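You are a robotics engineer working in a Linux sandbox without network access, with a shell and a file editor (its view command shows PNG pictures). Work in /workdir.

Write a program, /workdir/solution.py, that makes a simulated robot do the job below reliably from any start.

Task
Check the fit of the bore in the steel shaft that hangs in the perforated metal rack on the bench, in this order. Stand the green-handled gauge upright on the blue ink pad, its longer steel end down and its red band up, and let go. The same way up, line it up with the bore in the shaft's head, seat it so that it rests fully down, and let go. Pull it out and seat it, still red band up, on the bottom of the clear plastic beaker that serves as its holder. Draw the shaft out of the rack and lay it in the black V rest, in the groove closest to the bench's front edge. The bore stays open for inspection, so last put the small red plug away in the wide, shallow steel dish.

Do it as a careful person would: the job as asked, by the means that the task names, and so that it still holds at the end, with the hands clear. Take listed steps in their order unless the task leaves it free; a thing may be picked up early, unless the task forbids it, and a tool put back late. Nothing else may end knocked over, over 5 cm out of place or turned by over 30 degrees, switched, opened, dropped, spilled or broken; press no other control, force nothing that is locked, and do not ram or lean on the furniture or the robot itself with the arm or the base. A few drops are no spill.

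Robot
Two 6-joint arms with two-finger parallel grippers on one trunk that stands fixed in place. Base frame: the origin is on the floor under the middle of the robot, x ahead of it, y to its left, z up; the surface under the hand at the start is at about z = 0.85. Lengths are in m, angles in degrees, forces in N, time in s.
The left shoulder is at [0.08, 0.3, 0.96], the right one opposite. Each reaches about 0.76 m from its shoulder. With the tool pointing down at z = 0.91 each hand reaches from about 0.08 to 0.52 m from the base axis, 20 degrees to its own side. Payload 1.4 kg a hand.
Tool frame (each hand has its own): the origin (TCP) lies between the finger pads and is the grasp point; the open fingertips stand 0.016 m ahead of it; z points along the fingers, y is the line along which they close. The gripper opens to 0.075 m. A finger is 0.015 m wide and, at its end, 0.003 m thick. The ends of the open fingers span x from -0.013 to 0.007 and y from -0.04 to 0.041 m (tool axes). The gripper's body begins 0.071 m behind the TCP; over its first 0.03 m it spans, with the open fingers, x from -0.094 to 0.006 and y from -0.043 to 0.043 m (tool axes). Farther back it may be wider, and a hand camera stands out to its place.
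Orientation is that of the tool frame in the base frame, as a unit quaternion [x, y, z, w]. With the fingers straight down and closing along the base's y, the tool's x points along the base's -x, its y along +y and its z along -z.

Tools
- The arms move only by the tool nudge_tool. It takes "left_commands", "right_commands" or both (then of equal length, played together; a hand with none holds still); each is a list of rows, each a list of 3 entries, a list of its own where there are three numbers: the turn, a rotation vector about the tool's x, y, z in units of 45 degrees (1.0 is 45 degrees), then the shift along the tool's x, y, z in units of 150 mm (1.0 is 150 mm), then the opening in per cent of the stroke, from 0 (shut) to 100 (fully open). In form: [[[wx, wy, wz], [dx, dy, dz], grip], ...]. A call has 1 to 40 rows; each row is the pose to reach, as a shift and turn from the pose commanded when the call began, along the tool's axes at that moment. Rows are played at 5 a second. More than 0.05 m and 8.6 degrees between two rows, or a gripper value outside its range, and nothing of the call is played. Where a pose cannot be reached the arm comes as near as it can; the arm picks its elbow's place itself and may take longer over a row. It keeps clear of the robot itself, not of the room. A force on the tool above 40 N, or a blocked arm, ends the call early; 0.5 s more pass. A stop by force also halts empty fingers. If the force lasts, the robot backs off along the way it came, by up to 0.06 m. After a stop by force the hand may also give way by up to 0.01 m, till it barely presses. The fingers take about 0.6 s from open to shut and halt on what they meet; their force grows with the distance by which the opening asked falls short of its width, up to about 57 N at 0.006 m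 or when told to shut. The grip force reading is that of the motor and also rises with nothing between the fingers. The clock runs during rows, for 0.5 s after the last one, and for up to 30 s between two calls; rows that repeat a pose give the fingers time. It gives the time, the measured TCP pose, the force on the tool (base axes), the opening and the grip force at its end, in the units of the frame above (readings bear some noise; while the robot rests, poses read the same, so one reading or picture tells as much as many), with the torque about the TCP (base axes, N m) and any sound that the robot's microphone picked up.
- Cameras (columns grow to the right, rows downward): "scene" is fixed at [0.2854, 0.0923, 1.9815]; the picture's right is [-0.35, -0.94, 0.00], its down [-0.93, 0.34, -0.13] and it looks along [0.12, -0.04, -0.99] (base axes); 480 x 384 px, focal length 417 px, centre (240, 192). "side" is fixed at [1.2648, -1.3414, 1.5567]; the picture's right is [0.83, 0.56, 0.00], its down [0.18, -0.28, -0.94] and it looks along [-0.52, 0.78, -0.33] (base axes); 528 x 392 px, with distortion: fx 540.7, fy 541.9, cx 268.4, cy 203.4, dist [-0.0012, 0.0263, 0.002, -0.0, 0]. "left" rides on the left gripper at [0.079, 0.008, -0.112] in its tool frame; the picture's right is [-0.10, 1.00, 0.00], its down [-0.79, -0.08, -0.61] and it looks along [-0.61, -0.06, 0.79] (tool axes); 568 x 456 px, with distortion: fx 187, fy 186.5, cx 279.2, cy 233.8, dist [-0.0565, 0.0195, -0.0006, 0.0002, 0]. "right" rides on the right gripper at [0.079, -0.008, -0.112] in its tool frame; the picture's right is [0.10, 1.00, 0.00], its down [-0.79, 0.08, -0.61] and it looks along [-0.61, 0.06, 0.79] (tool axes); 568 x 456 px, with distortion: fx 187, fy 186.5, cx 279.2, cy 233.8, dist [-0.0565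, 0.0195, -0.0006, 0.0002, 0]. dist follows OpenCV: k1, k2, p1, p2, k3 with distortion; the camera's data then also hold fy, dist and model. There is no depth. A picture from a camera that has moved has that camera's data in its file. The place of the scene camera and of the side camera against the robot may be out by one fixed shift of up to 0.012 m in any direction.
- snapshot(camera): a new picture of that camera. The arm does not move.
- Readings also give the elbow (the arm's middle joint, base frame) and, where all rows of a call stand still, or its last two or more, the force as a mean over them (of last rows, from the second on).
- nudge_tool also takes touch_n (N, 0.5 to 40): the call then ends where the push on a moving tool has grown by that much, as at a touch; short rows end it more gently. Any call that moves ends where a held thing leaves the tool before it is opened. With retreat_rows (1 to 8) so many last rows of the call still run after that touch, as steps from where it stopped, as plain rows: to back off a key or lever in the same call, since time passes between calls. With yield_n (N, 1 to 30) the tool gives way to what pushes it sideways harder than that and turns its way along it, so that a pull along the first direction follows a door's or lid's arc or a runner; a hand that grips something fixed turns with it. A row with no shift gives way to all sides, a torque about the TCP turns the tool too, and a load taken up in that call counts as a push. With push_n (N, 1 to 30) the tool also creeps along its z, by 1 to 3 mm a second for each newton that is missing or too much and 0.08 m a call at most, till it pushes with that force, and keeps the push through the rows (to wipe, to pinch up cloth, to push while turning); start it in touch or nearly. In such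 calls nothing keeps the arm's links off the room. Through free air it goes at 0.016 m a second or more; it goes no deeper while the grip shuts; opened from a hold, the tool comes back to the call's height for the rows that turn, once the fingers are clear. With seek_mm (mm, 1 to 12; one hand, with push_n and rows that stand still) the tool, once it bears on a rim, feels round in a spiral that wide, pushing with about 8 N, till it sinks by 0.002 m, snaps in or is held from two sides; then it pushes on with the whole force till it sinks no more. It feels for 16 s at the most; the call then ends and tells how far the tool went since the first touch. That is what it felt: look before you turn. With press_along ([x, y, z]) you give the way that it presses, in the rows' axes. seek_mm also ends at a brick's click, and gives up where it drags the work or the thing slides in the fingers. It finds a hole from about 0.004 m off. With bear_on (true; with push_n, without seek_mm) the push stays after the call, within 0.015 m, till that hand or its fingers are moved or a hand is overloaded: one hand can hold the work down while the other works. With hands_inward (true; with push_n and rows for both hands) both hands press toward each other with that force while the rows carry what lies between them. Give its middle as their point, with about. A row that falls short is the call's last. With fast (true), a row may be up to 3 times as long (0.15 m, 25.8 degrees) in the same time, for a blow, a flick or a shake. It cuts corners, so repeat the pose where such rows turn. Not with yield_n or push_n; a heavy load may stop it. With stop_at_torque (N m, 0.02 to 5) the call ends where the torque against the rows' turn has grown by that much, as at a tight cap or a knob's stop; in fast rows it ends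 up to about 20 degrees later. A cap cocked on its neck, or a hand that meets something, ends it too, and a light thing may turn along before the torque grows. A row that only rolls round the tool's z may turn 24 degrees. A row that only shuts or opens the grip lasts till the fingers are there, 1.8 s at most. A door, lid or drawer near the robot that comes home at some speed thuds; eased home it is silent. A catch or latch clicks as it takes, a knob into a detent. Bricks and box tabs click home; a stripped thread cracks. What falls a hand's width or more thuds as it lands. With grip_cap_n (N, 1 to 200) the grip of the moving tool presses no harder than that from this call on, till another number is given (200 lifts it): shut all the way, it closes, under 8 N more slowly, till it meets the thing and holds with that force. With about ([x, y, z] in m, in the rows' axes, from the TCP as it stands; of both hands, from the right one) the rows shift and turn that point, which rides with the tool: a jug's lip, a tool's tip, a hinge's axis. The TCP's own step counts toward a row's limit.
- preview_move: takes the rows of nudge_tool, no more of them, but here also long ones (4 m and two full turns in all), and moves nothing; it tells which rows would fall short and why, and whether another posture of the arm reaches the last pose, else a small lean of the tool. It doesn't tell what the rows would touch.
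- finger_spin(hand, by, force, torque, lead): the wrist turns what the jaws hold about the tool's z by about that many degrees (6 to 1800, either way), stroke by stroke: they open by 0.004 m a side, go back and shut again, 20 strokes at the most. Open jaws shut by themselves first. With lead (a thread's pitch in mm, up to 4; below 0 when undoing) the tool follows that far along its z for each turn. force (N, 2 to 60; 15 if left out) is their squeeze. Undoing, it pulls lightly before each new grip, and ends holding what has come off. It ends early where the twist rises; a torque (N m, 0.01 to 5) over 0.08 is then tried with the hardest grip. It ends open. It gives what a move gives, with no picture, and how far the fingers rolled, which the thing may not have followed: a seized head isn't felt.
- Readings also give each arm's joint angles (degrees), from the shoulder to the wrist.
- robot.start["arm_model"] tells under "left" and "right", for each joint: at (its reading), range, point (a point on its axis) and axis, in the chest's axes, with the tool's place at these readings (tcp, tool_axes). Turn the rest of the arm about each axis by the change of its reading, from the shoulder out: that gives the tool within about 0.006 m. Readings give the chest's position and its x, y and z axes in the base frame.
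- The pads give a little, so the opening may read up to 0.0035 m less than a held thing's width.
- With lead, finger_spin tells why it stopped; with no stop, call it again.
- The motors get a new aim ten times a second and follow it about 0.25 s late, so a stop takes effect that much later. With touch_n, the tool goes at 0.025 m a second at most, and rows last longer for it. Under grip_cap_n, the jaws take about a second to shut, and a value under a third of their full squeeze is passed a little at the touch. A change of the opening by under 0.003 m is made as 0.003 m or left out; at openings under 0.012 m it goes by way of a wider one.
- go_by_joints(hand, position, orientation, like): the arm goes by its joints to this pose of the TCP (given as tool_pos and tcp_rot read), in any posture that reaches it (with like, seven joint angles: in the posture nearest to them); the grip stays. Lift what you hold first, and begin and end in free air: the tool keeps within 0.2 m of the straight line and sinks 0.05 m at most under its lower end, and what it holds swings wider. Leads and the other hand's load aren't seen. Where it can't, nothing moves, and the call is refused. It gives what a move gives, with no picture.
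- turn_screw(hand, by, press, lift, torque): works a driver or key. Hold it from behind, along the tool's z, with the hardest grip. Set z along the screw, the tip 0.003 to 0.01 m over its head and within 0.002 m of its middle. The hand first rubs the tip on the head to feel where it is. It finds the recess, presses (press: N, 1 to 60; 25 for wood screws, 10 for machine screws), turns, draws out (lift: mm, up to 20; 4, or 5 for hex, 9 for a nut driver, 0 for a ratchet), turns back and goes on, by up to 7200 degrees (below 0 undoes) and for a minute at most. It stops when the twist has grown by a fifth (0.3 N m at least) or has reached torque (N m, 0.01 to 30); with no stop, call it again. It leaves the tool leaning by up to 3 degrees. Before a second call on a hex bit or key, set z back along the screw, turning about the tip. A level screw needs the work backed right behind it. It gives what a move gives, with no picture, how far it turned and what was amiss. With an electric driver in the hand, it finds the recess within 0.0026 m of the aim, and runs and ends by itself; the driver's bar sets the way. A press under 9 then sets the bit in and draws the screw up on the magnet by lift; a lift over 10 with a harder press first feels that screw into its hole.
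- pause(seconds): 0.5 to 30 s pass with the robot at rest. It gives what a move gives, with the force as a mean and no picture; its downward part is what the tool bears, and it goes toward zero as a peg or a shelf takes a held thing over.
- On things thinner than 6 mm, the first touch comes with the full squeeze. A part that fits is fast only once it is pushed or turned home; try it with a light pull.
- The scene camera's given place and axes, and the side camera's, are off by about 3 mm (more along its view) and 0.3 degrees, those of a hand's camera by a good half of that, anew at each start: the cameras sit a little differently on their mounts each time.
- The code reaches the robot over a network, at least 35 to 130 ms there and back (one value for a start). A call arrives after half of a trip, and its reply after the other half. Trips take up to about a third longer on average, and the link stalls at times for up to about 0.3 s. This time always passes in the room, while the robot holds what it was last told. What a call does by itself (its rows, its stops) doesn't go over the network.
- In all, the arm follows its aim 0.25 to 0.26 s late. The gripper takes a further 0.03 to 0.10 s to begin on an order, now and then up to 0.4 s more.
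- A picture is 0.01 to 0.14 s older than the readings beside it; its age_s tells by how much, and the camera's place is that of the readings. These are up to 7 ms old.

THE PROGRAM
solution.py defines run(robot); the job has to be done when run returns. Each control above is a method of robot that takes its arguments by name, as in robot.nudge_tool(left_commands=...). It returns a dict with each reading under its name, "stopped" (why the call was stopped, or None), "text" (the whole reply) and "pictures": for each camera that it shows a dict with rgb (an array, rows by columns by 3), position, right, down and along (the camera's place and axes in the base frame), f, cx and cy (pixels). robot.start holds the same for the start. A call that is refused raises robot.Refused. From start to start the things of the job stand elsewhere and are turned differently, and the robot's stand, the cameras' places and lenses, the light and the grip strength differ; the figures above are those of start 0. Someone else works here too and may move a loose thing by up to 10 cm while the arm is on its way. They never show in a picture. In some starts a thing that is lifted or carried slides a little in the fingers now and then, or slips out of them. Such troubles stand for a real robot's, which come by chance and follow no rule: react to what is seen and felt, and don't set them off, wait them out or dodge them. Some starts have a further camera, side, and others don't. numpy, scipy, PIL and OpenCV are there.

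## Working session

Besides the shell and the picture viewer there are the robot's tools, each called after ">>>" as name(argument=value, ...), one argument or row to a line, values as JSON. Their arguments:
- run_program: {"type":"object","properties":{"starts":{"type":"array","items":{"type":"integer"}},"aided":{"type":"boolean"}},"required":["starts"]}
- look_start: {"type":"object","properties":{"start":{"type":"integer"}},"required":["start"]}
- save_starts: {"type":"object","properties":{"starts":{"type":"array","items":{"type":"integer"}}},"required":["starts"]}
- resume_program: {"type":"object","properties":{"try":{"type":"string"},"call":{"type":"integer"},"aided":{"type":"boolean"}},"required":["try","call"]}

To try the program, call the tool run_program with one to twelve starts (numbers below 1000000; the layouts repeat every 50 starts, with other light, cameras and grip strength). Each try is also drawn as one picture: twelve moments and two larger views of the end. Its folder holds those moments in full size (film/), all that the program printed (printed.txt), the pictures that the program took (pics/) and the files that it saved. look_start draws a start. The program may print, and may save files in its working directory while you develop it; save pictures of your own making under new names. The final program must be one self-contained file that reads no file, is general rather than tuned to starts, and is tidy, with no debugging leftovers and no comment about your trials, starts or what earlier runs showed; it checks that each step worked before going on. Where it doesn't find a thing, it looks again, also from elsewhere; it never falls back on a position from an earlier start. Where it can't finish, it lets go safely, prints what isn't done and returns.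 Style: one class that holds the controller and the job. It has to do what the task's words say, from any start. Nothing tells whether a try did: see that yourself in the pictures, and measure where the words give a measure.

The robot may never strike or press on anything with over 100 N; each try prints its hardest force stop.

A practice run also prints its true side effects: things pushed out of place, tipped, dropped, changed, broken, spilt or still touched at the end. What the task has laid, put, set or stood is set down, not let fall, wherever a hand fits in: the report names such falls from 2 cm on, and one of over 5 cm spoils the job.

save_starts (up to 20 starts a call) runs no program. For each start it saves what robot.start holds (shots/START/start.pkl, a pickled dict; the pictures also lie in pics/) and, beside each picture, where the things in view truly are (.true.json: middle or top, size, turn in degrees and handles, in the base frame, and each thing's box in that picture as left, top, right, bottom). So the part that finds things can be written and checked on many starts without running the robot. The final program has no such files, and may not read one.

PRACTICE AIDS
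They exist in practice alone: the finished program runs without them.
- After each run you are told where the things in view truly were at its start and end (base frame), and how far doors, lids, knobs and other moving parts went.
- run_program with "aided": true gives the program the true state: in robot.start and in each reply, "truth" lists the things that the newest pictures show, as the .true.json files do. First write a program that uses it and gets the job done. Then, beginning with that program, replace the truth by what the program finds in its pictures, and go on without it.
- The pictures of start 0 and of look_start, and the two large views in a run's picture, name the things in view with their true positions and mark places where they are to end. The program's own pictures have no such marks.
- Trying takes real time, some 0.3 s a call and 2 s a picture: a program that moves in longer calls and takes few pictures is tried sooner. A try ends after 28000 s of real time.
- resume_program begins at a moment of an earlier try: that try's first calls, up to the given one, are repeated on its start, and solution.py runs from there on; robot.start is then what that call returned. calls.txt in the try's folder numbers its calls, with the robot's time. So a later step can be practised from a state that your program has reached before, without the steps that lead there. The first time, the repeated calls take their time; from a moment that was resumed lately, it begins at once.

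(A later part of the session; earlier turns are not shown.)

```bash
cd /workdir; cmp solution.py dev/final_063.py && echo same; wc solution.py; grep -n -i -E "truth|open\(|pickle|imwrite|savez|np\.load|start [0-9]|debug|TODO|trial|earlier run" solution.py | head -20; grep -n -E "^class |^def " solution.py; ls
```

```text
same
  1975  11935 100690 solution.py
548:    trials = spread * random.standard_normal((4 * crowd, len(spread)))
549:    trials[0] = 0
552:        merit = (agreement(terms, moved(trials), blur, doubt)
553:                 - 0.0025 * ((trials / spread) ** 2).sum(1))
554:        best = trials[np.argsort(-merit)[:elite]]
556:        trials = (best[np.minimum(a, b)] + 0.5 * (best[c] - best[d]) * random.random((crowd, 1))
559:        trials[:elite] = best
610:    def moved(trials):
611:        return pivot @ twist(trials) @ inverse(pivot) @ guess
77:def shift(offset):
85:def turn(axis, angle):
96:def twist(six):
105:def untwist(pose):
111:def inverse(pose):
115:def place(pose):
119:def axis_of(pose):
123:def carry(pose, points):
128:def length(vector):
132:def lift(height):
136:def aim(point, yaw, pitch, roll=0.0):
141:def between(first, last, count):
146:def combinations(*ranges):
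150:def links(joints):
159:def solve_joints(pose):
177:def within_range(joints):
184:def slack(joints):
193:def arm_balls(joints, gap, load=None):
208:def box(low, high):
214:def tube(pose, radius, bottom, top, hollow=None):
221:def distance_to(solids, points):
234:def apart(points, centres, radii):
352:def middle_of(name, pose):
357:def resting_spread(name, pose):
363:def solids_of(name, pose):
379:def balls_of(name, pose):
386:def grips_of(name):
405:def site_at(kind, pose, cost=0.0):
412:def stance_of(hand, site, grips, stances, index):
419:def rack_sites(pose, shoulder):
429:def new_view(picture):
441:def project(view, points):
456:def sample(image, pixels, method=cv2.INTER_LINEAR):
463:def brightness(rgb):
467:def shade(view, kind):
481:def field(view, kind):
501:def trace(term, poses):
511:def agreement(terms, poses, blur, doubt=1.0):
533:def terms_of(model, views, pose):
537:def thinned(terms, count):
545:def search(terms, moved, spread, blurs, seed):
563:def nearest_edges(edges, pixels, normals, reach):
579:def refine(terms, moved, found, spread):
603:def fit(model, views, guess, pivot, spread, blurs=(3, 2, 1), seed=0):
618:def circles(rings, count):
627:def strokes(lines, step):
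637:def rectangle(half_x, half_y, height):
642:def flanks(sections, eye, sides=(1, -1), step=0.003):
653:def contour(sections, eye):
661:def blocked(view, points, solids, way=1):
669:def term_of(view, pose, kind, points, steps, weights, screens, backdrops=()):
688:def rack_model(holes):
709:def thing_terms(name, view, pose, screens):
744:def new_spots(view, pose, weight):
749:def rest_lines(eye):
761:def find_rack(view):
778:def sight_rack(view, holes, pivot, spread):
789:def resting(x, y, yaw, posture, level=BENCH):
794:def scour(name, views, posture, level, count=4):
824:class Setback(Exception):
828:class BoreCheck:
1974:def run(robot):
dev
pics
runs
shots
solution.py
src
src_041
src_049
src_053
src_061
src_063
src_old
start0
v
```

```bash
cd /workdir; sed -n 1,520p solution.py
```

```text
"""Plug-gauge check of a shaft's bore with a two-armed robot.

The rack's grid of holes serves as the measuring frame: the fixed camera and both arms are
calibrated on it, things are found by fitting their outlines to the pictures, and grips and
paths are chosen by testing reach and clearance.  Poses are 4 x 4 matrices in metres; a
thing's frame has its origin in the middle of its foot and z along its axis.
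"""
import heapq
import itertools
from types import SimpleNamespace as Record

import cv2
import numpy as np
from scipy.optimize import least_squares
from scipy.spatial.transform import Rotation

DEG = np.pi / 180
HANDS = {"left": 1, "right": -1}
OTHER = {"left": "right", "right": "left"}

# The arm: link offsets, joint ranges, and how far each joint trails its command.
SHOULDER, UPPER_ARM, FOREARM, WRIST = 0.02, 0.264, (-0.06, 0.0, 0.245), 0.074
TOOL = (0.044, 0.0, 0.1663)
ELBOW_STRAIGHT = np.arctan2(-FOREARM[0], FOREARM[2])
JOINT_LOW = np.array([-110, -70, 22, -88, -88, -118]) * DEG
JOINT_HIGH = np.array([110, 118, 165, 88, 88, 118]) * DEG
JOINT_DRAG = np.array([0.2, 0.55, 0.35, 0.35, 0.2, 0.2]) * DEG
JOINT_STIFFNESS = np.array([80.0, 80.0, 80.0, 10.0, 10.0, 10.0])
LOAD_DRAG = np.array([0.0, 0.15, 0.18, 0.07, 0.07, 0.07])
STRAIN_LIMIT = 0.068
STROKE, EMPTY_GAP = 0.075, 0.004

# An arm's errors: six joint zeros, the shift of its foot, the turn and shift of its camera.
ERROR_MEAN = np.r_[np.array([0, 0.5, 0, 1.5, 0, 0]) * DEG, np.zeros(9)]
ERROR_SPREAD = np.r_[np.array([0.6, 0.6, 0.7, 3, 2.5, 4]) * DEG, 0.012, 0.012, 0.004,
                     [0.15 * DEG] * 3, [0.0015] * 3]
SCENE_SPREAD = np.r_[[0.3 * DEG] * 3, [0.006] * 3]
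SPREAD_UNITS = np.r_[[DEG] * 3, [0.001] * 3]
SIGHTING_SPREAD = np.r_[[0.25 * DEG] * 3, [0.001] * 3]

# Where a hand stops to calibrate: reach, height, then swing, yaw, pitch and roll in degrees.
CALIBRATION_STOPS = [(0.52, 1.14, 12, -35, 30, -60), (0.58, 1.12, 0, 0, 20, 0),
                     (0.47, 1.13, -12, 25, 42, 60), (0.32, 1.08, 20, -45, 52, 0)]

# Where a thing may change hands, wait or be put down, with x counted from the bench's front
# edge, and what changing hands or putting it down costs against an awkward grip.
HANDOVER_POINTS = [(0.15, 0.0, 1.08), (0.13, 0.1, 1.06), (0.13, -0.1, 1.06), (0.1, 0.0, 1.02),
                   (0.07, 0.0, 1.1)]
WAITING_POINTS = [(x, y, 1.08) for x in (0.06, 0.12, 0.17) for y in (0.56, 0.62)]
FREE_SPOTS = np.arange(0.07, 0.26, 0.03), np.arange(-15, 16) * 0.03
HANDOVER_COST, DETOUR_COST = 2.5, 14.0

# From what cost on the way to the V rest counts as barred, and how far the beaker then yields.
CRAMPED_COST, BEAKER_SHIFT = 10.0, 0.036

# What the gripper hides from its camera: a finger's corners and the edge of the body.
FINGER_HULL = np.array([(0.009, -0.002, 0.018), (0.009, 0.005, 0.018), (-0.012, -0.002, 0.018),
                        (0.009, -0.002, -0.075), (0.009, 0.024, -0.075),
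                        (-0.09, -0.002, -0.071), (-0.09, 0.024, -0.071)])
BODY_EDGE = (0.006, 0.0, -0.064)

# Balls (x, y, z, radius) that cover a finger, from its inner face outward, and the hand.
FINGER_BALLS = np.array(
    [(x, r * 0.7, z, r) for z, r, xs in [(0.0135, 0.0025, (0.004, -0.007)),
                                         (0.000, 0.004, (0.003, -0.011)),
                                         (-0.016, 0.006, (0.001, -0.021)),
                                         (-0.036, 0.009, (-0.002, -0.020, -0.038)),
                                         (-0.062, 0.016, (-0.008, -0.036, -0.064))] for x in xs])
HAND_BALLS = np.array(
    [(x, y, -0.084, 0.018) for x in (-0.012, -0.044, -0.077) for y in (-0.03, 0.03)]
    + [(-0.044, 0, -0.118, 0.036), (-0.044, 0, -0.166, 0.04), (0.086, 0, -0.123, 0.022)]
    + [(x, 0, -0.127, 0.011) for x in (0.01, 0.032, 0.054)])
SPHERE = np.array([np.divide(corner, np.linalg.norm(corner))
                   for corner in itertools.product((-1, 0, 1), repeat=3) if any(corner)])


def shift(offset):
    """Poses that shift by the given vectors."""
    offset = np.asarray(offset, float)
    pose = np.tile(np.eye(4), offset.shape[:-1] + (1, 1))
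    pose[..., :3, 3] = offset
    return pose


def turn(axis, angle):
    """Poses that turn about the axis "x", "y" or "z"."""
    angle = np.asarray(angle, float)
    i, j = {"x": (1, 2), "y": (2, 0), "z": (0, 1)}[axis]
    pose = np.tile(np.eye(4), angle.shape + (1, 1))
    pose[..., i, i] = pose[..., j, j] = np.cos(angle)
    pose[..., j, i] = np.sin(angle)
    pose[..., i, j] = -np.sin(angle)
    return pose


def twist(six):
    """Poses from a rotation vector followed by a shift."""
    six = np.asarray(six, float)
    pose = shift(six[..., 3:])
    turns = Rotation.from_rotvec(six[..., :3].reshape(-1, 3)).as_matrix()
    pose[..., :3, :3] = turns.reshape(six.shape[:-1] + (3, 3))
    return pose


def untwist(pose):
    """The rotation vectors and shifts of poses."""
    turns = Rotation.from_matrix(pose[..., :3, :3].reshape(-1, 3, 3)).as_rotvec()
    return np.concatenate([turns.reshape(pose.shape[:-2] + (3,)), pose[..., :3, 3]], -1)


def inverse(pose):
    return np.linalg.inv(pose)


def place(pose):
    return pose[..., :3, 3]


def axis_of(pose):
    return pose[..., :3, 2]


def carry(pose, points):
    """Points (..., n, 3) given in the frames of poses (..., 4, 4), in the outer frame."""
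    return points @ np.swapaxes(pose[..., :3, :3], -1, -2) + pose[..., None, :3, 3]


def length(vector):
    return np.linalg.norm(vector, axis=-1)


def lift(height):
    return shift(np.multiply.outer(height, [0, 0, 1.0]))


def aim(point, yaw, pitch, roll=0.0):
    """A tool pose: pitch counts downward from level, and at roll 0 the camera hangs below."""
    return shift(point) @ turn("z", yaw) @ turn("y", np.pi / 2 + pitch) @ turn("z", roll)


def between(first, last, count):
    """Poses along the straight way from first to last, without the first."""
    return first @ twist(np.outer(np.arange(1, count + 1) / count, untwist(inverse(first) @ last)))


def combinations(*ranges):
    return [grid.ravel() for grid in np.meshgrid(*ranges, indexing="ij")]


def links(joints):
    """The frames of the six joints and of the tool, from the arm's foot."""
    frames = [turn("z", joints[..., 0])]
    offsets = [(SHOULDER, 0, 0), (0, 0, UPPER_ARM), FOREARM, (0, 0, WRIST), (0, 0, 0)]
    for index, (offset, axis) in enumerate(zip(offsets, "yyyxz"), 1):
        frames.append(frames[-1] @ shift(offset) @ turn(axis, joints[..., index]))
    return frames + [frames[-1] @ shift(TOOL)]


def solve_joints(pose):
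    """The joint angles for tool poses from the arm's foot; out of reach, the elbow overextends."""
    wrist = place(pose) - pose[..., :3, :3] @ TOOL
    swing = np.arctan2(wrist[..., 1], wrist[..., 0])
    rest = turn("z", -swing) @ pose
    dip = np.arctan2(-rest[..., 2, 2], rest[..., 0, 2]) + np.pi / 2
    out = np.hypot(wrist[..., 0], wrist[..., 1]) - SHOULDER - WRIST * np.sin(dip)
    up = wrist[..., 2] - WRIST * np.cos(dip)
    fore = length(FOREARM)
    cosine = (out ** 2 + up ** 2 - UPPER_ARM ** 2 - fore ** 2) / (2 * UPPER_ARM * fore)
    bend = np.arccos(np.clip(cosine, -1, 1)) - np.sqrt(2 * np.clip(cosine - 1, 0, 1))
    lean = np.arctan2(out, up) - np.arctan2(fore * np.sin(bend), UPPER_ARM + fore * np.cos(bend))
    elbow = ELBOW_STRAIGHT + bend
    return np.stack([swing, lean, elbow, dip - lean - elbow,
                     -np.arcsin(np.clip(rest[..., 1, 2], -1, 1)),
                     np.arctan2(rest[..., 1, 0], rest[..., 1, 1])], -1)


def within_range(joints):
    """Joint angles kept to their ranges; an arm that can't stretch so far just stays back."""
    lowest = JOINT_LOW - 6 * DEG * (np.arange(6) == 2)
    excess = np.maximum(lowest - joints, 0)[..., 2:3]
    return np.clip(joints + excess * [0, -0.49, 1, -0.51, 0, 0], lowest, JOINT_HIGH)


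def slack(joints):
    """How far joints stay inside their ranges; near full reach, a degree stands for 2 mm."""
    bend, least = joints[..., 2] - ELBOW_STRAIGHT, JOINT_LOW[2] - ELBOW_STRAIGHT
    room = np.minimum(joints - JOINT_LOW, JOINT_HIGH - joints)
    room[..., 2] = np.minimum(0.56 * (bend * np.abs(bend) - least ** 2),
                              JOINT_HIGH[2] - joints[..., 2])
    return room.min(-1)


def arm_balls(joints, gap, load=None):
    """Centres and radii of the balls that cover an arm, and its load if it has one."""
    frames = links(joints)
    finger = FINGER_BALLS + np.multiply.outer(gap, [[0, 0.5, 0, 0]])
    parts = [(frames[1], [(0, 0, z, 0.045) for z in (0.13, 0.2, UPPER_ARM)]),
             (frames[2], [(FOREARM[0], 0, z, 0.038) for z in (0.05, 0.115, 0.18)]),
             (frames[3], [(0, 0, 0, 0.042), (-0.06, 0, WRIST, 0.04), (-0.05, 0, 0.03, 0.03)]),
             (frames[6], HAND_BALLS)] + ([] if load is None else [(frames[6], load)])
    parts = [(frame, np.asarray(balls)) for frame, balls in parts]
    centres = [carry(frame, balls[..., :3]) for frame, balls
               in parts + [(frames[6], finger), (frames[6], finger * [1, -1, 1, 1])]]
    radii = [balls[:, 3] for _, balls in parts] + 2 * [FINGER_BALLS[:, 3]]
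    return np.concatenate(centres, -2), np.concatenate(radii)


def box(low, high):
    """An obstacle: a box square to the base."""
    low, high = np.array(low), np.array(high)
    return Record(inward=shift(-(low + high) / 2), half=(high - low) / 2, ring=None)


def tube(pose, radius, bottom, top, hollow=None):
    """An obstacle: a cylinder about the z of a pose, hollow out to the given radius."""
    ring = 0.0 if hollow is None else (radius + hollow) / 2
    return Record(inward=inverse(pose @ lift((bottom + top) / 2)), ring=ring,
                  half=np.array([radius - ring, (top - bottom) / 2]))


def distance_to(solids, points):
    """Signed distances of points from the nearest of some obstacles."""
    least = np.full(points.size // 3, np.inf)
    for solid in solids:
        local = carry(solid.inward, points.reshape(-1, 3)).T
        if solid.ring is not None:
            local = np.stack([np.hypot(local[0], local[1]) - solid.ring, local[2]])
        beyond = np.abs(local) - solid.half[:, None]
        outside = np.sqrt((np.maximum(beyond, 0) ** 2).sum(0))
        least = np.minimum(least, outside + np.minimum(beyond.max(0), 0))
    return least.reshape(points.shape[:-1])


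def apart(points, centres, radii):
    """The distances of points from the nearest of some balls."""
    squares = ((points ** 2).sum(-1)[..., None] + (centres ** 2).sum(-1)[..., None, :]
               - 2 * points @ np.swapaxes(centres, -1, -2))
    return (np.sqrt(np.maximum(squares, 0)) - radii).min(-1)


# The bench and the rack; the bench's front edge is measured from the first row of holes.
BENCH, RACK_SHELF, RACK_TOP, BENCH_FRONT = 0.85, 0.8803, 0.990, 0.34
RACK_GRID, HOLE_PITCH, RACK_MARGIN = (4, 6), (0.084, 0.0794), np.array([0.0557, 0.0596, 0.0])
HOLE_RADIUS, SLOT_HALF = 0.02175, 0.0136

# Round things, section by section: (bottom, top, radius at the bottom, radius at the top).
SHAPES = {
    "gauge": [(0.0, 0.0015, 0.012, 0.0137), (0.0015, 0.029, 0.0137, 0.0137),
              (0.029, 0.041, 0.0055, 0.0055), (0.041, 0.114, 0.0094, 0.0094),
              (0.114, 0.1232, 0.0065, 0.0065), (0.1232, 0.137, 0.0137, 0.0137)],
    "shaft": [(0.0, 0.027, 0.0075, 0.0075), (0.028, 0.049, 0.0122, 0.0122),
              (0.047, 0.086, 0.009, 0.009), (0.084, 0.126, 0.0157, 0.0157),
              (0.1245, 0.132, 0.0197, 0.0197), (0.132, 0.137, 0.0235, 0.0235),
              (0.137, 0.177, 0.0215, 0.0215), (0.177, 0.1795, 0.0215, 0.0195)],
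    "plug": [(0.0, 0.017, 0.013, 0.013), (0.017, 0.020, 0.017, 0.017),
             (0.020, 0.034, 0.006, 0.006)],
    "beaker": [(0.001, 0.084, 0.027, 0.032)],
    "dish": [(0.0, 0.040, 0.066, 0.0725)],
}

# How things can rest on a level surface, about the point under their middle, how the gauge can
# lean in the beaker, and how the shaft lies with its thin end propped up.
POSTURES = {"gauge": [lift(0.0137) @ turn("y", -90 * DEG) @ lift(-0.0685),
                      turn("y", 180 * DEG) @ lift(-0.137), np.eye(4)],
            "shaft": [lift(0.0188) @ turn("y", -83.7 * DEG) @ lift(-0.09)],
            "plug": [lift(0.0166) @ turn("y", -77 * DEG) @ lift(-0.017), np.eye(4)]}
LEANING = shift([-0.009, 0, 0.005]) @ turn("y", 20 * DEG)
PROPPED = lift(0.034) @ turn("y", -100 * DEG) @ lift(-0.09)
BORE_MOUTH = [(0.177, 0.014), (0.1795, 0.016)]

# The ink pad's size and height, and the middle of its lid, which lies open beside it.
PAD_SIZE, PAD_TOP, PAD_LID = (0.106, 0.067), 0.014, (0.0, 0.073, 0.0)

# The V rest, from the middle of its front groove: each row's y, and its height over the bench.
REST_ROWS, BLOCK_THICKNESS = ((0.054, 0.043), (-0.063, 0.030)), 0.022
GROOVE_PITCH, GROOVE_DEPTH = 0.06, 0.022

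# How things look: which sections have which kind of edges, and spots (x, y, z, weight) that
# have a shade or, with a weight below zero, lack it.
OUTLINES = {"gauge": {"green": [3], "all": [0, 1, 2, 5]}, "shaft": {"all": range(8)},
            "plug": {"red": range(3)}, "beaker": {"faint": [0]}, "dish": {"all": [0]}}
SPOTS = {
    "gauge": {"green": [(0, 0, z, 2) for z in (0.05, 0.064, 0.078, 0.092, 0.106)],
              "red": [(0, 0, 0.1185, 4)]},
    "plug": {"red": [(x, y, 0.016, 2) for x in (-0.007, 0.007) for y in (-0.007, 0.007)]},
    "pad": {"blue": [(x, y, PAD_TOP, 2) for x in (-0.038, 0, 0.038) for y in (-0.02, 0.02)]
            + [(x, y, PAD_TOP, -2) for x, y in ((0.07, 0), (-0.07, 0), (0, 0.05), (0, -0.05))]},
    "rest": {"dark": [(x, y, z, w) for x in np.arange(-0.015, 0.14, 0.03) for y, z, w in
                      [(y, height / 2, 2) for y, height in REST_ROWS] + [(-0.004, 0.004, -1)]]},
}
SHAFT_SPOTS = {"new": [(0, 0, z, 2) for z in np.arange(0.008, 0.18, 0.015)]
               + [(0, y, z, 2) for y in (-0.014, 0.014) for z in (0.14, 0.17)]}

# Where things may be held: the place along the axis, the width there, and a cost.
HOLDS = {"gauge": [(0.055, 0.018, 0.3), (0.07, 0.018, 0.0), (0.085, 0.018, 0.0),
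                   (0.1, 0.018, 0.3), (0.1305, 0.0274, 0.6)],
         "shaft": [(0.096, 0.032, 0.4), (0.103, 0.032, 0.2), (0.157, 0.043, 0.5),
                   (0.164, 0.043, 0.7)],
         "plug": [(0.0185, 0.034, 0.0), (0.029, 0.012, 1.5)]}
BACK_OFF = 0.055

# What it costs to stop so far short of a hold (more for a heavy thing, which may then swing in
# the fingers), and the steps of lean and spin between grips.
SHORT_GRIPS = {-0.004: 0.0, 0.0: 0.1, 0.004: 0.35, 0.008: 1.1, 0.011: 5.0}
GRIP_STEPS = {"gauge": (10, 7.5), "shaft": (10, 7.5), "plug": (4, 2.5)}

# The gauge's way into the bore: its foot's place toward the robot and over the mouth, its lean.
BORE_ENTRY = [(-0.004, 0.008, 7), (-0.004, 0.0, 7), (-0.0035, -0.0005, 7), (0.003, -0.001, 7),
              (0.002, -0.002, 0)]

# What things weigh in newtons, and where along their axis.
WEIGHTS = {"gauge": (2.6, 0.06), "shaft": (9.0, 0.117), "plug": (0.0, 0.015)}

# How well a thing's model has to fit for the thing to count as seen.
CERTAINTY = {"pad": 0.32, "beaker": 0.27, "dish": 0.3, "rest": 0.3, "shaft": 0.19, "gauge": 0.3,
             "plug": 0.4}

# Where things are sought: the corners of the area, and the levels on which they may have landed.
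WORK_AREA = np.array([(0.3, -0.65), (0.85, 0.55)])
LEVELS = BENCH + 0.004, BENCH + 0.022, RACK_TOP

# Rounds of the search for a fallen shaft: how many poses go on, and what new spots count; and
# how new its place has to look in the end.
HOMING_ROUNDS = (10, 16), (8, 16), (6, 12), (5, 8), (4, 8), (3, 4), (2, 4), (1, 4)
NEWNESS = 0.42

# How far a thing may have moved in the fingers, in degrees and millimetres by the tool's axes.
SLID, LEANED, TURNED = (0, 0, 0, 5, 3, 4), (1, 2, 1, 5, 3, 4), (2, 12, 2, 12, 5, 10)

# Where things rest: what bears them, their pose on it, how far they may be off that (across, in
# height, in tilt), how far they rise to come clear, and how much wider the fingers open there.
SEATS = {
    "bench": Record(bearer=None, rise=0.04, spare=0.034),
    "pad": Record(bearer="pad", pose=lift(PAD_TOP), room=(0.022, 0.012, 16), rise=0.03, spare=0.04),
    "bore": Record(bearer="shaft", pose=lift(0.141), room=(0.01, 0.008, 16), rise=0.052,
                   spare=0.04),
    "beaker": Record(bearer="beaker", pose=lift(0.004), room=(0.022, 0.012, 28), rise=0.096,
                     spare=0.04),
    "rest": Record(bearer="rest", pose=shift([0, 0.094, 0.0385]) @ turn("x", np.pi / 2),
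                   room=(0.02, 0.009, 16), rise=0.045, spare=0.016),
    "dish": Record(bearer="dish", pose=lift(0.014), room=(0.06, 0.04, 181), rise=0.045,
                   spare=0.02),
}
STEPS = [("gauge", "pad", "stand the gauge on the ink pad"),
         ("gauge", "bore", "seat the gauge in the shaft's bore"),
         ("gauge", "beaker", "seat the gauge in the beaker"),
         ("shaft", "rest", "lay the shaft in the V rest's front groove"),
         ("plug", "dish", "put the plug in the dish")]
ROUNDS = 12


def middle_of(name, pose):
    """A frame square to the base in the middle of a thing."""
    return shift(place(pose @ lift(SHAPES[name][-1][1] / 2 if name in SHAPES else 0)))


def resting_spread(name, pose):
    """How far a resting thing may be off its known pose, in degrees and millimetres."""
    lying = abs(pose[2, 2]) < 0.5
    return 0, 0, 3 * (lying or name == "pad"), 4, 4, 1 * lying


def solids_of(name, pose):
    """The obstacles that stand for a thing."""
    if name == "pad":
        tin = box((-0.056, -0.037, 0), (0.056, 0.037, PAD_TOP + 0.002))
        lid = box((-0.056, -0.037, 0), (0.056, 0.037, 0.008))
        tin.inward = tin.inward @ inverse(pose)
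        lid.inward = lid.inward @ inverse(pose @ shift(PAD_LID))
        return [tin, lid]
    if name == "rest":
        low, high = place(pose) - [0.03, 0.011, 0], place(pose) + [0.15, 0.011, 0]
        return [box(low + [-0.004, -0.09, 0], high + [0, 0.07, 0.004])] + [
            box(low + [0, y, 0], high + [0, y, height]) for y, height in REST_ROWS]
    return [tube(pose, max(radii), bottom, top, min(radii) - 0.003 if len(SHAPES[name]) == 1
                 else None) for bottom, top, *radii in SHAPES[name]]


def balls_of(name, pose):
    """Balls (x, y, z, radius) that cover a thing."""
    balls = np.array([(0, 0, z, radius + 0.002) for bottom, top, radius, _ in SHAPES[name]
                      for z in np.linspace(bottom, top, 3 + int((top - bottom) / 0.02))[1:-1]])
    return np.c_[carry(pose, balls[:, :3]), balls[:, 3]]


def grips_of(name):
    """Tool poses in a thing's frame at which the fingers meet just the section that they hold."""
    leans = np.arange(-30, 211, GRIP_STEPS[name][0]) * DEG
    index, lean, short = combinations(range(len(HOLDS[name])), leans, list(SHORT_GRIPS))
    height, width, cost = np.array(HOLDS[name])[index].T
    poses = (lift(height) @ aim([0, 0, 0], 0, lean) @ shift([0.003, 0, 0]) @ lift(-short))
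    good = np.ones(len(poses), bool)
    for bottom, top, radius, _ in SHAPES[name]:
        across, along = combinations(np.linspace(-1, 1, 7), np.linspace(bottom, top, 12))
        chord = np.sqrt(np.maximum(radius ** 2 - width ** 2 / 4, 0))
        points = np.stack(np.broadcast_arrays(np.outer(chord, across), 0, along), -1)
        x, _, z = np.moveaxis(carry(inverse(poses), points), -1, 0)
        on_finger = (z < 0.019) & (x < 0.01) & (x > np.minimum(z, 0) - 0.018)
        good &= ~(on_finger.any(1) & (radius > width / 2 + 0.0015))
    cost = cost + np.array([SHORT_GRIPS[key] for key in short]) * max(WEIGHTS[name][0] / 3, 1)
    return Record(poses=poses[good], width=width[good], cost=cost[good], height=height[good],
                  lean=lean[good], held=np.zeros(good.sum(), bool))


def site_at(kind, pose, cost=0.0):
    """A place where a thing rests, with the thing's poses on the way out."""
    seat = SEATS[kind]
    return Record(kind=kind, bearer=seat.bearer, spare=seat.spare, cost=cost,
                  path=lift(np.linspace(0, seat.rise, 3)) @ pose)


def stance_of(hand, site, grips, stances, index):
    """One out of a list of the ways in which a hand can serve a site."""
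    number = stances.number[index]
    return Record(hand=hand, site=site, hold=stances.holds[index], gap=stances.gap[index],
                  width=grips.width[number], lean=grips.lean[number])


def rack_sites(pose, shoulder):
    """Ways to draw the shaft from the rack: up, then leaning more or less toward a shoulder."""
    hole = np.r_[place(pose)[:2], RACK_TOP]
    toward = shift(hole) @ turn("z", np.arctan2(*(shoulder - hole)[1::-1]))
    rises, shares = np.array([0, 0.03, 0.06, 0.09, 0.12, 0.148]), np.array([0, 0, 0.5, 1, 1, 1])
    return [Record(kind="rack", bearer=None, spare=0.04, cost=(lean / 20) ** 2,
                   path=toward @ turn("y", shares * lean * DEG) @ lift(rises) @ inverse(toward)
                   @ pose) for lean in (0, 10, 18, 26)]


def new_view(picture):
    """A picture with its camera's pose (x right, y down, z along) and lens."""
    pose = shift(picture["position"])
    axes = np.array([picture["right"], picture["down"], picture["along"]], float).T
    pose[:3, :3] = Rotation.from_matrix(axes).as_matrix()
    rgb = np.asarray(picture["rgb"], np.uint8)
    return Record(rgb=rgb, pose=pose, free=np.ones(rgb.shape[:2], np.uint8), fields={},
                  focal=np.array([picture["f"], picture.get("fy", picture["f"])]),
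                  centre=np.array([picture["cx"], picture["cy"]]) - 0.5,
                  lens=np.array(picture.get("dist", np.zeros(5)), float))


def project(view, points):
    """The pixels of points; those that the lens can't show land far outside the picture."""
    local = ((points - place(view.pose)) @ view.pose[:3, :3]).astype(np.float32)
    depth = np.maximum(local[..., 2], 1e-3)
    x, y = np.clip(local[..., 0] / depth, -4, 4), np.clip(local[..., 1] / depth, -4, 4)
    if view.lens.any():
        k1, k2, p1, p2, k3 = view.lens.tolist()
        r2 = x * x + y * y
        grow = 1 + r2 * (k1 + r2 * (k2 + r2 * k3))
        x, y = (x * grow + 2 * p1 * x * y + p2 * (r2 + 2 * x * x),
                y * grow + 2 * p2 * x * y + p1 * (r2 + 2 * y * y))
    pixels = np.stack([x, y], -1) * view.focal + view.centre
    return np.where(local[..., 2:] > 0.01, np.clip(pixels, -9999, 9999), -9999).astype(np.float32)


def sample(image, pixels, method=cv2.INTER_LINEAR):
    """The image at pixels (m, n, 2); zero outside it."""
    if not pixels.size:
        return np.zeros(pixels.shape[:2] + image.shape[2:])
    return cv2.remap(image, pixels.astype(np.float32), None, method)


def brightness(rgb):
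    return np.log(cv2.GaussianBlur(rgb.astype(np.float32), (0, 0), 0.6) + 12)


def shade(view, kind):
    """How "red", "green", "blue", "dark" or "new" each pixel is, from 0 to 1, in any light."""
    image = brightness(view.rgb)
    if kind == "new":
        image -= brightness(view.earlier)
        return np.clip(np.abs(image - np.median(image, axis=(0, 1))).mean(2) / 0.2, 0, 1)
    if kind == "dark":
        grey = image.max(2)
        return np.clip((np.percentile(grey[::4, ::4], 75) - grey - 0.4) / 0.7, 0, 1)
    image -= np.median((image - image.mean(2, keepdims=True))[::4, ::4], axis=(0, 1))
    channel = ["red", "green", "blue"].index(kind)
    return np.clip((image[..., channel] - np.delete(image, channel, 2).mean(2)) / 0.5, 0, 1)


def field(view, kind):
    """A view's shade and edges of one kind: "all" edges, "faint" ones, or those of a shade."""
    kind = "all" if kind == "streak" else kind
    if kind not in view.fields:
        if kind in ("all", "faint"):
            image = np.log(view.rgb.astype(np.float32) + 25).mean(2)
        else:
            image = shade(view, kind).astype(np.float32)
        floor = {"all": 0.012, "faint": 0.005}.get(kind, 0.08)
        smooth = cv2.GaussianBlur(image, (0, 0), 0.8)
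        slope = np.dstack([cv2.Sobel(smooth, -1, 1, 0), cv2.Sobel(smooth, -1, 0, 1)]) / 8
        slope *= view.free[..., None]
        gx, gy = slope[..., 0], slope[..., 1]
        power = gx * gx + gy * gy
        weight = power / (cv2.dilate(power, np.ones((3, 3))) + 1e-12) / (power + floor ** 2)
        layers = np.dstack([(gx * gx - gy * gy) * weight, 2 * gx * gy * weight, image * view.free])
        view.fields[kind] = Record(slope=slope, floor=floor, layers={0: layers})
    return view.fields[kind]


def trace(term, poses):
    """A term's pixels, unit normals and weights, with its thing at each of the poses."""
    pixels = project(term.view, carry(poses, term.points))
    weights = term.weights * sample(term.view.free, pixels, cv2.INTER_NEAREST)
    if term.directions is None:
        return pixels, None, weights
    along = project(term.view, carry(poses, term.points + 0.001 * term.directions)) - pixels
    return pixels, along[..., ::-1] * [-1, 1] / (length(along)[..., None] + 1e-6), weights


def agreement(terms, poses, blur, doubt=1.0):
    """How well outlines lie on edges and spots on their shade, from about 0 to 1."""
    if len(poses) > 5000:
        return np.concatenate([agreement(terms, part, blur, doubt)
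                               for part in np.array_split(poses, 1 + len(poses) // 5000)])
    total, count, step = np.zeros(len(poses)), doubt, 2 if blur >= 2 else 1
    for term in terms:
        layers = field(term.view, term.kind).layers
        if blur not in layers:
            gain = np.sqrt(1 + np.array([1, 1, 0]) * blur * blur / 1.2, dtype=np.float32)
```

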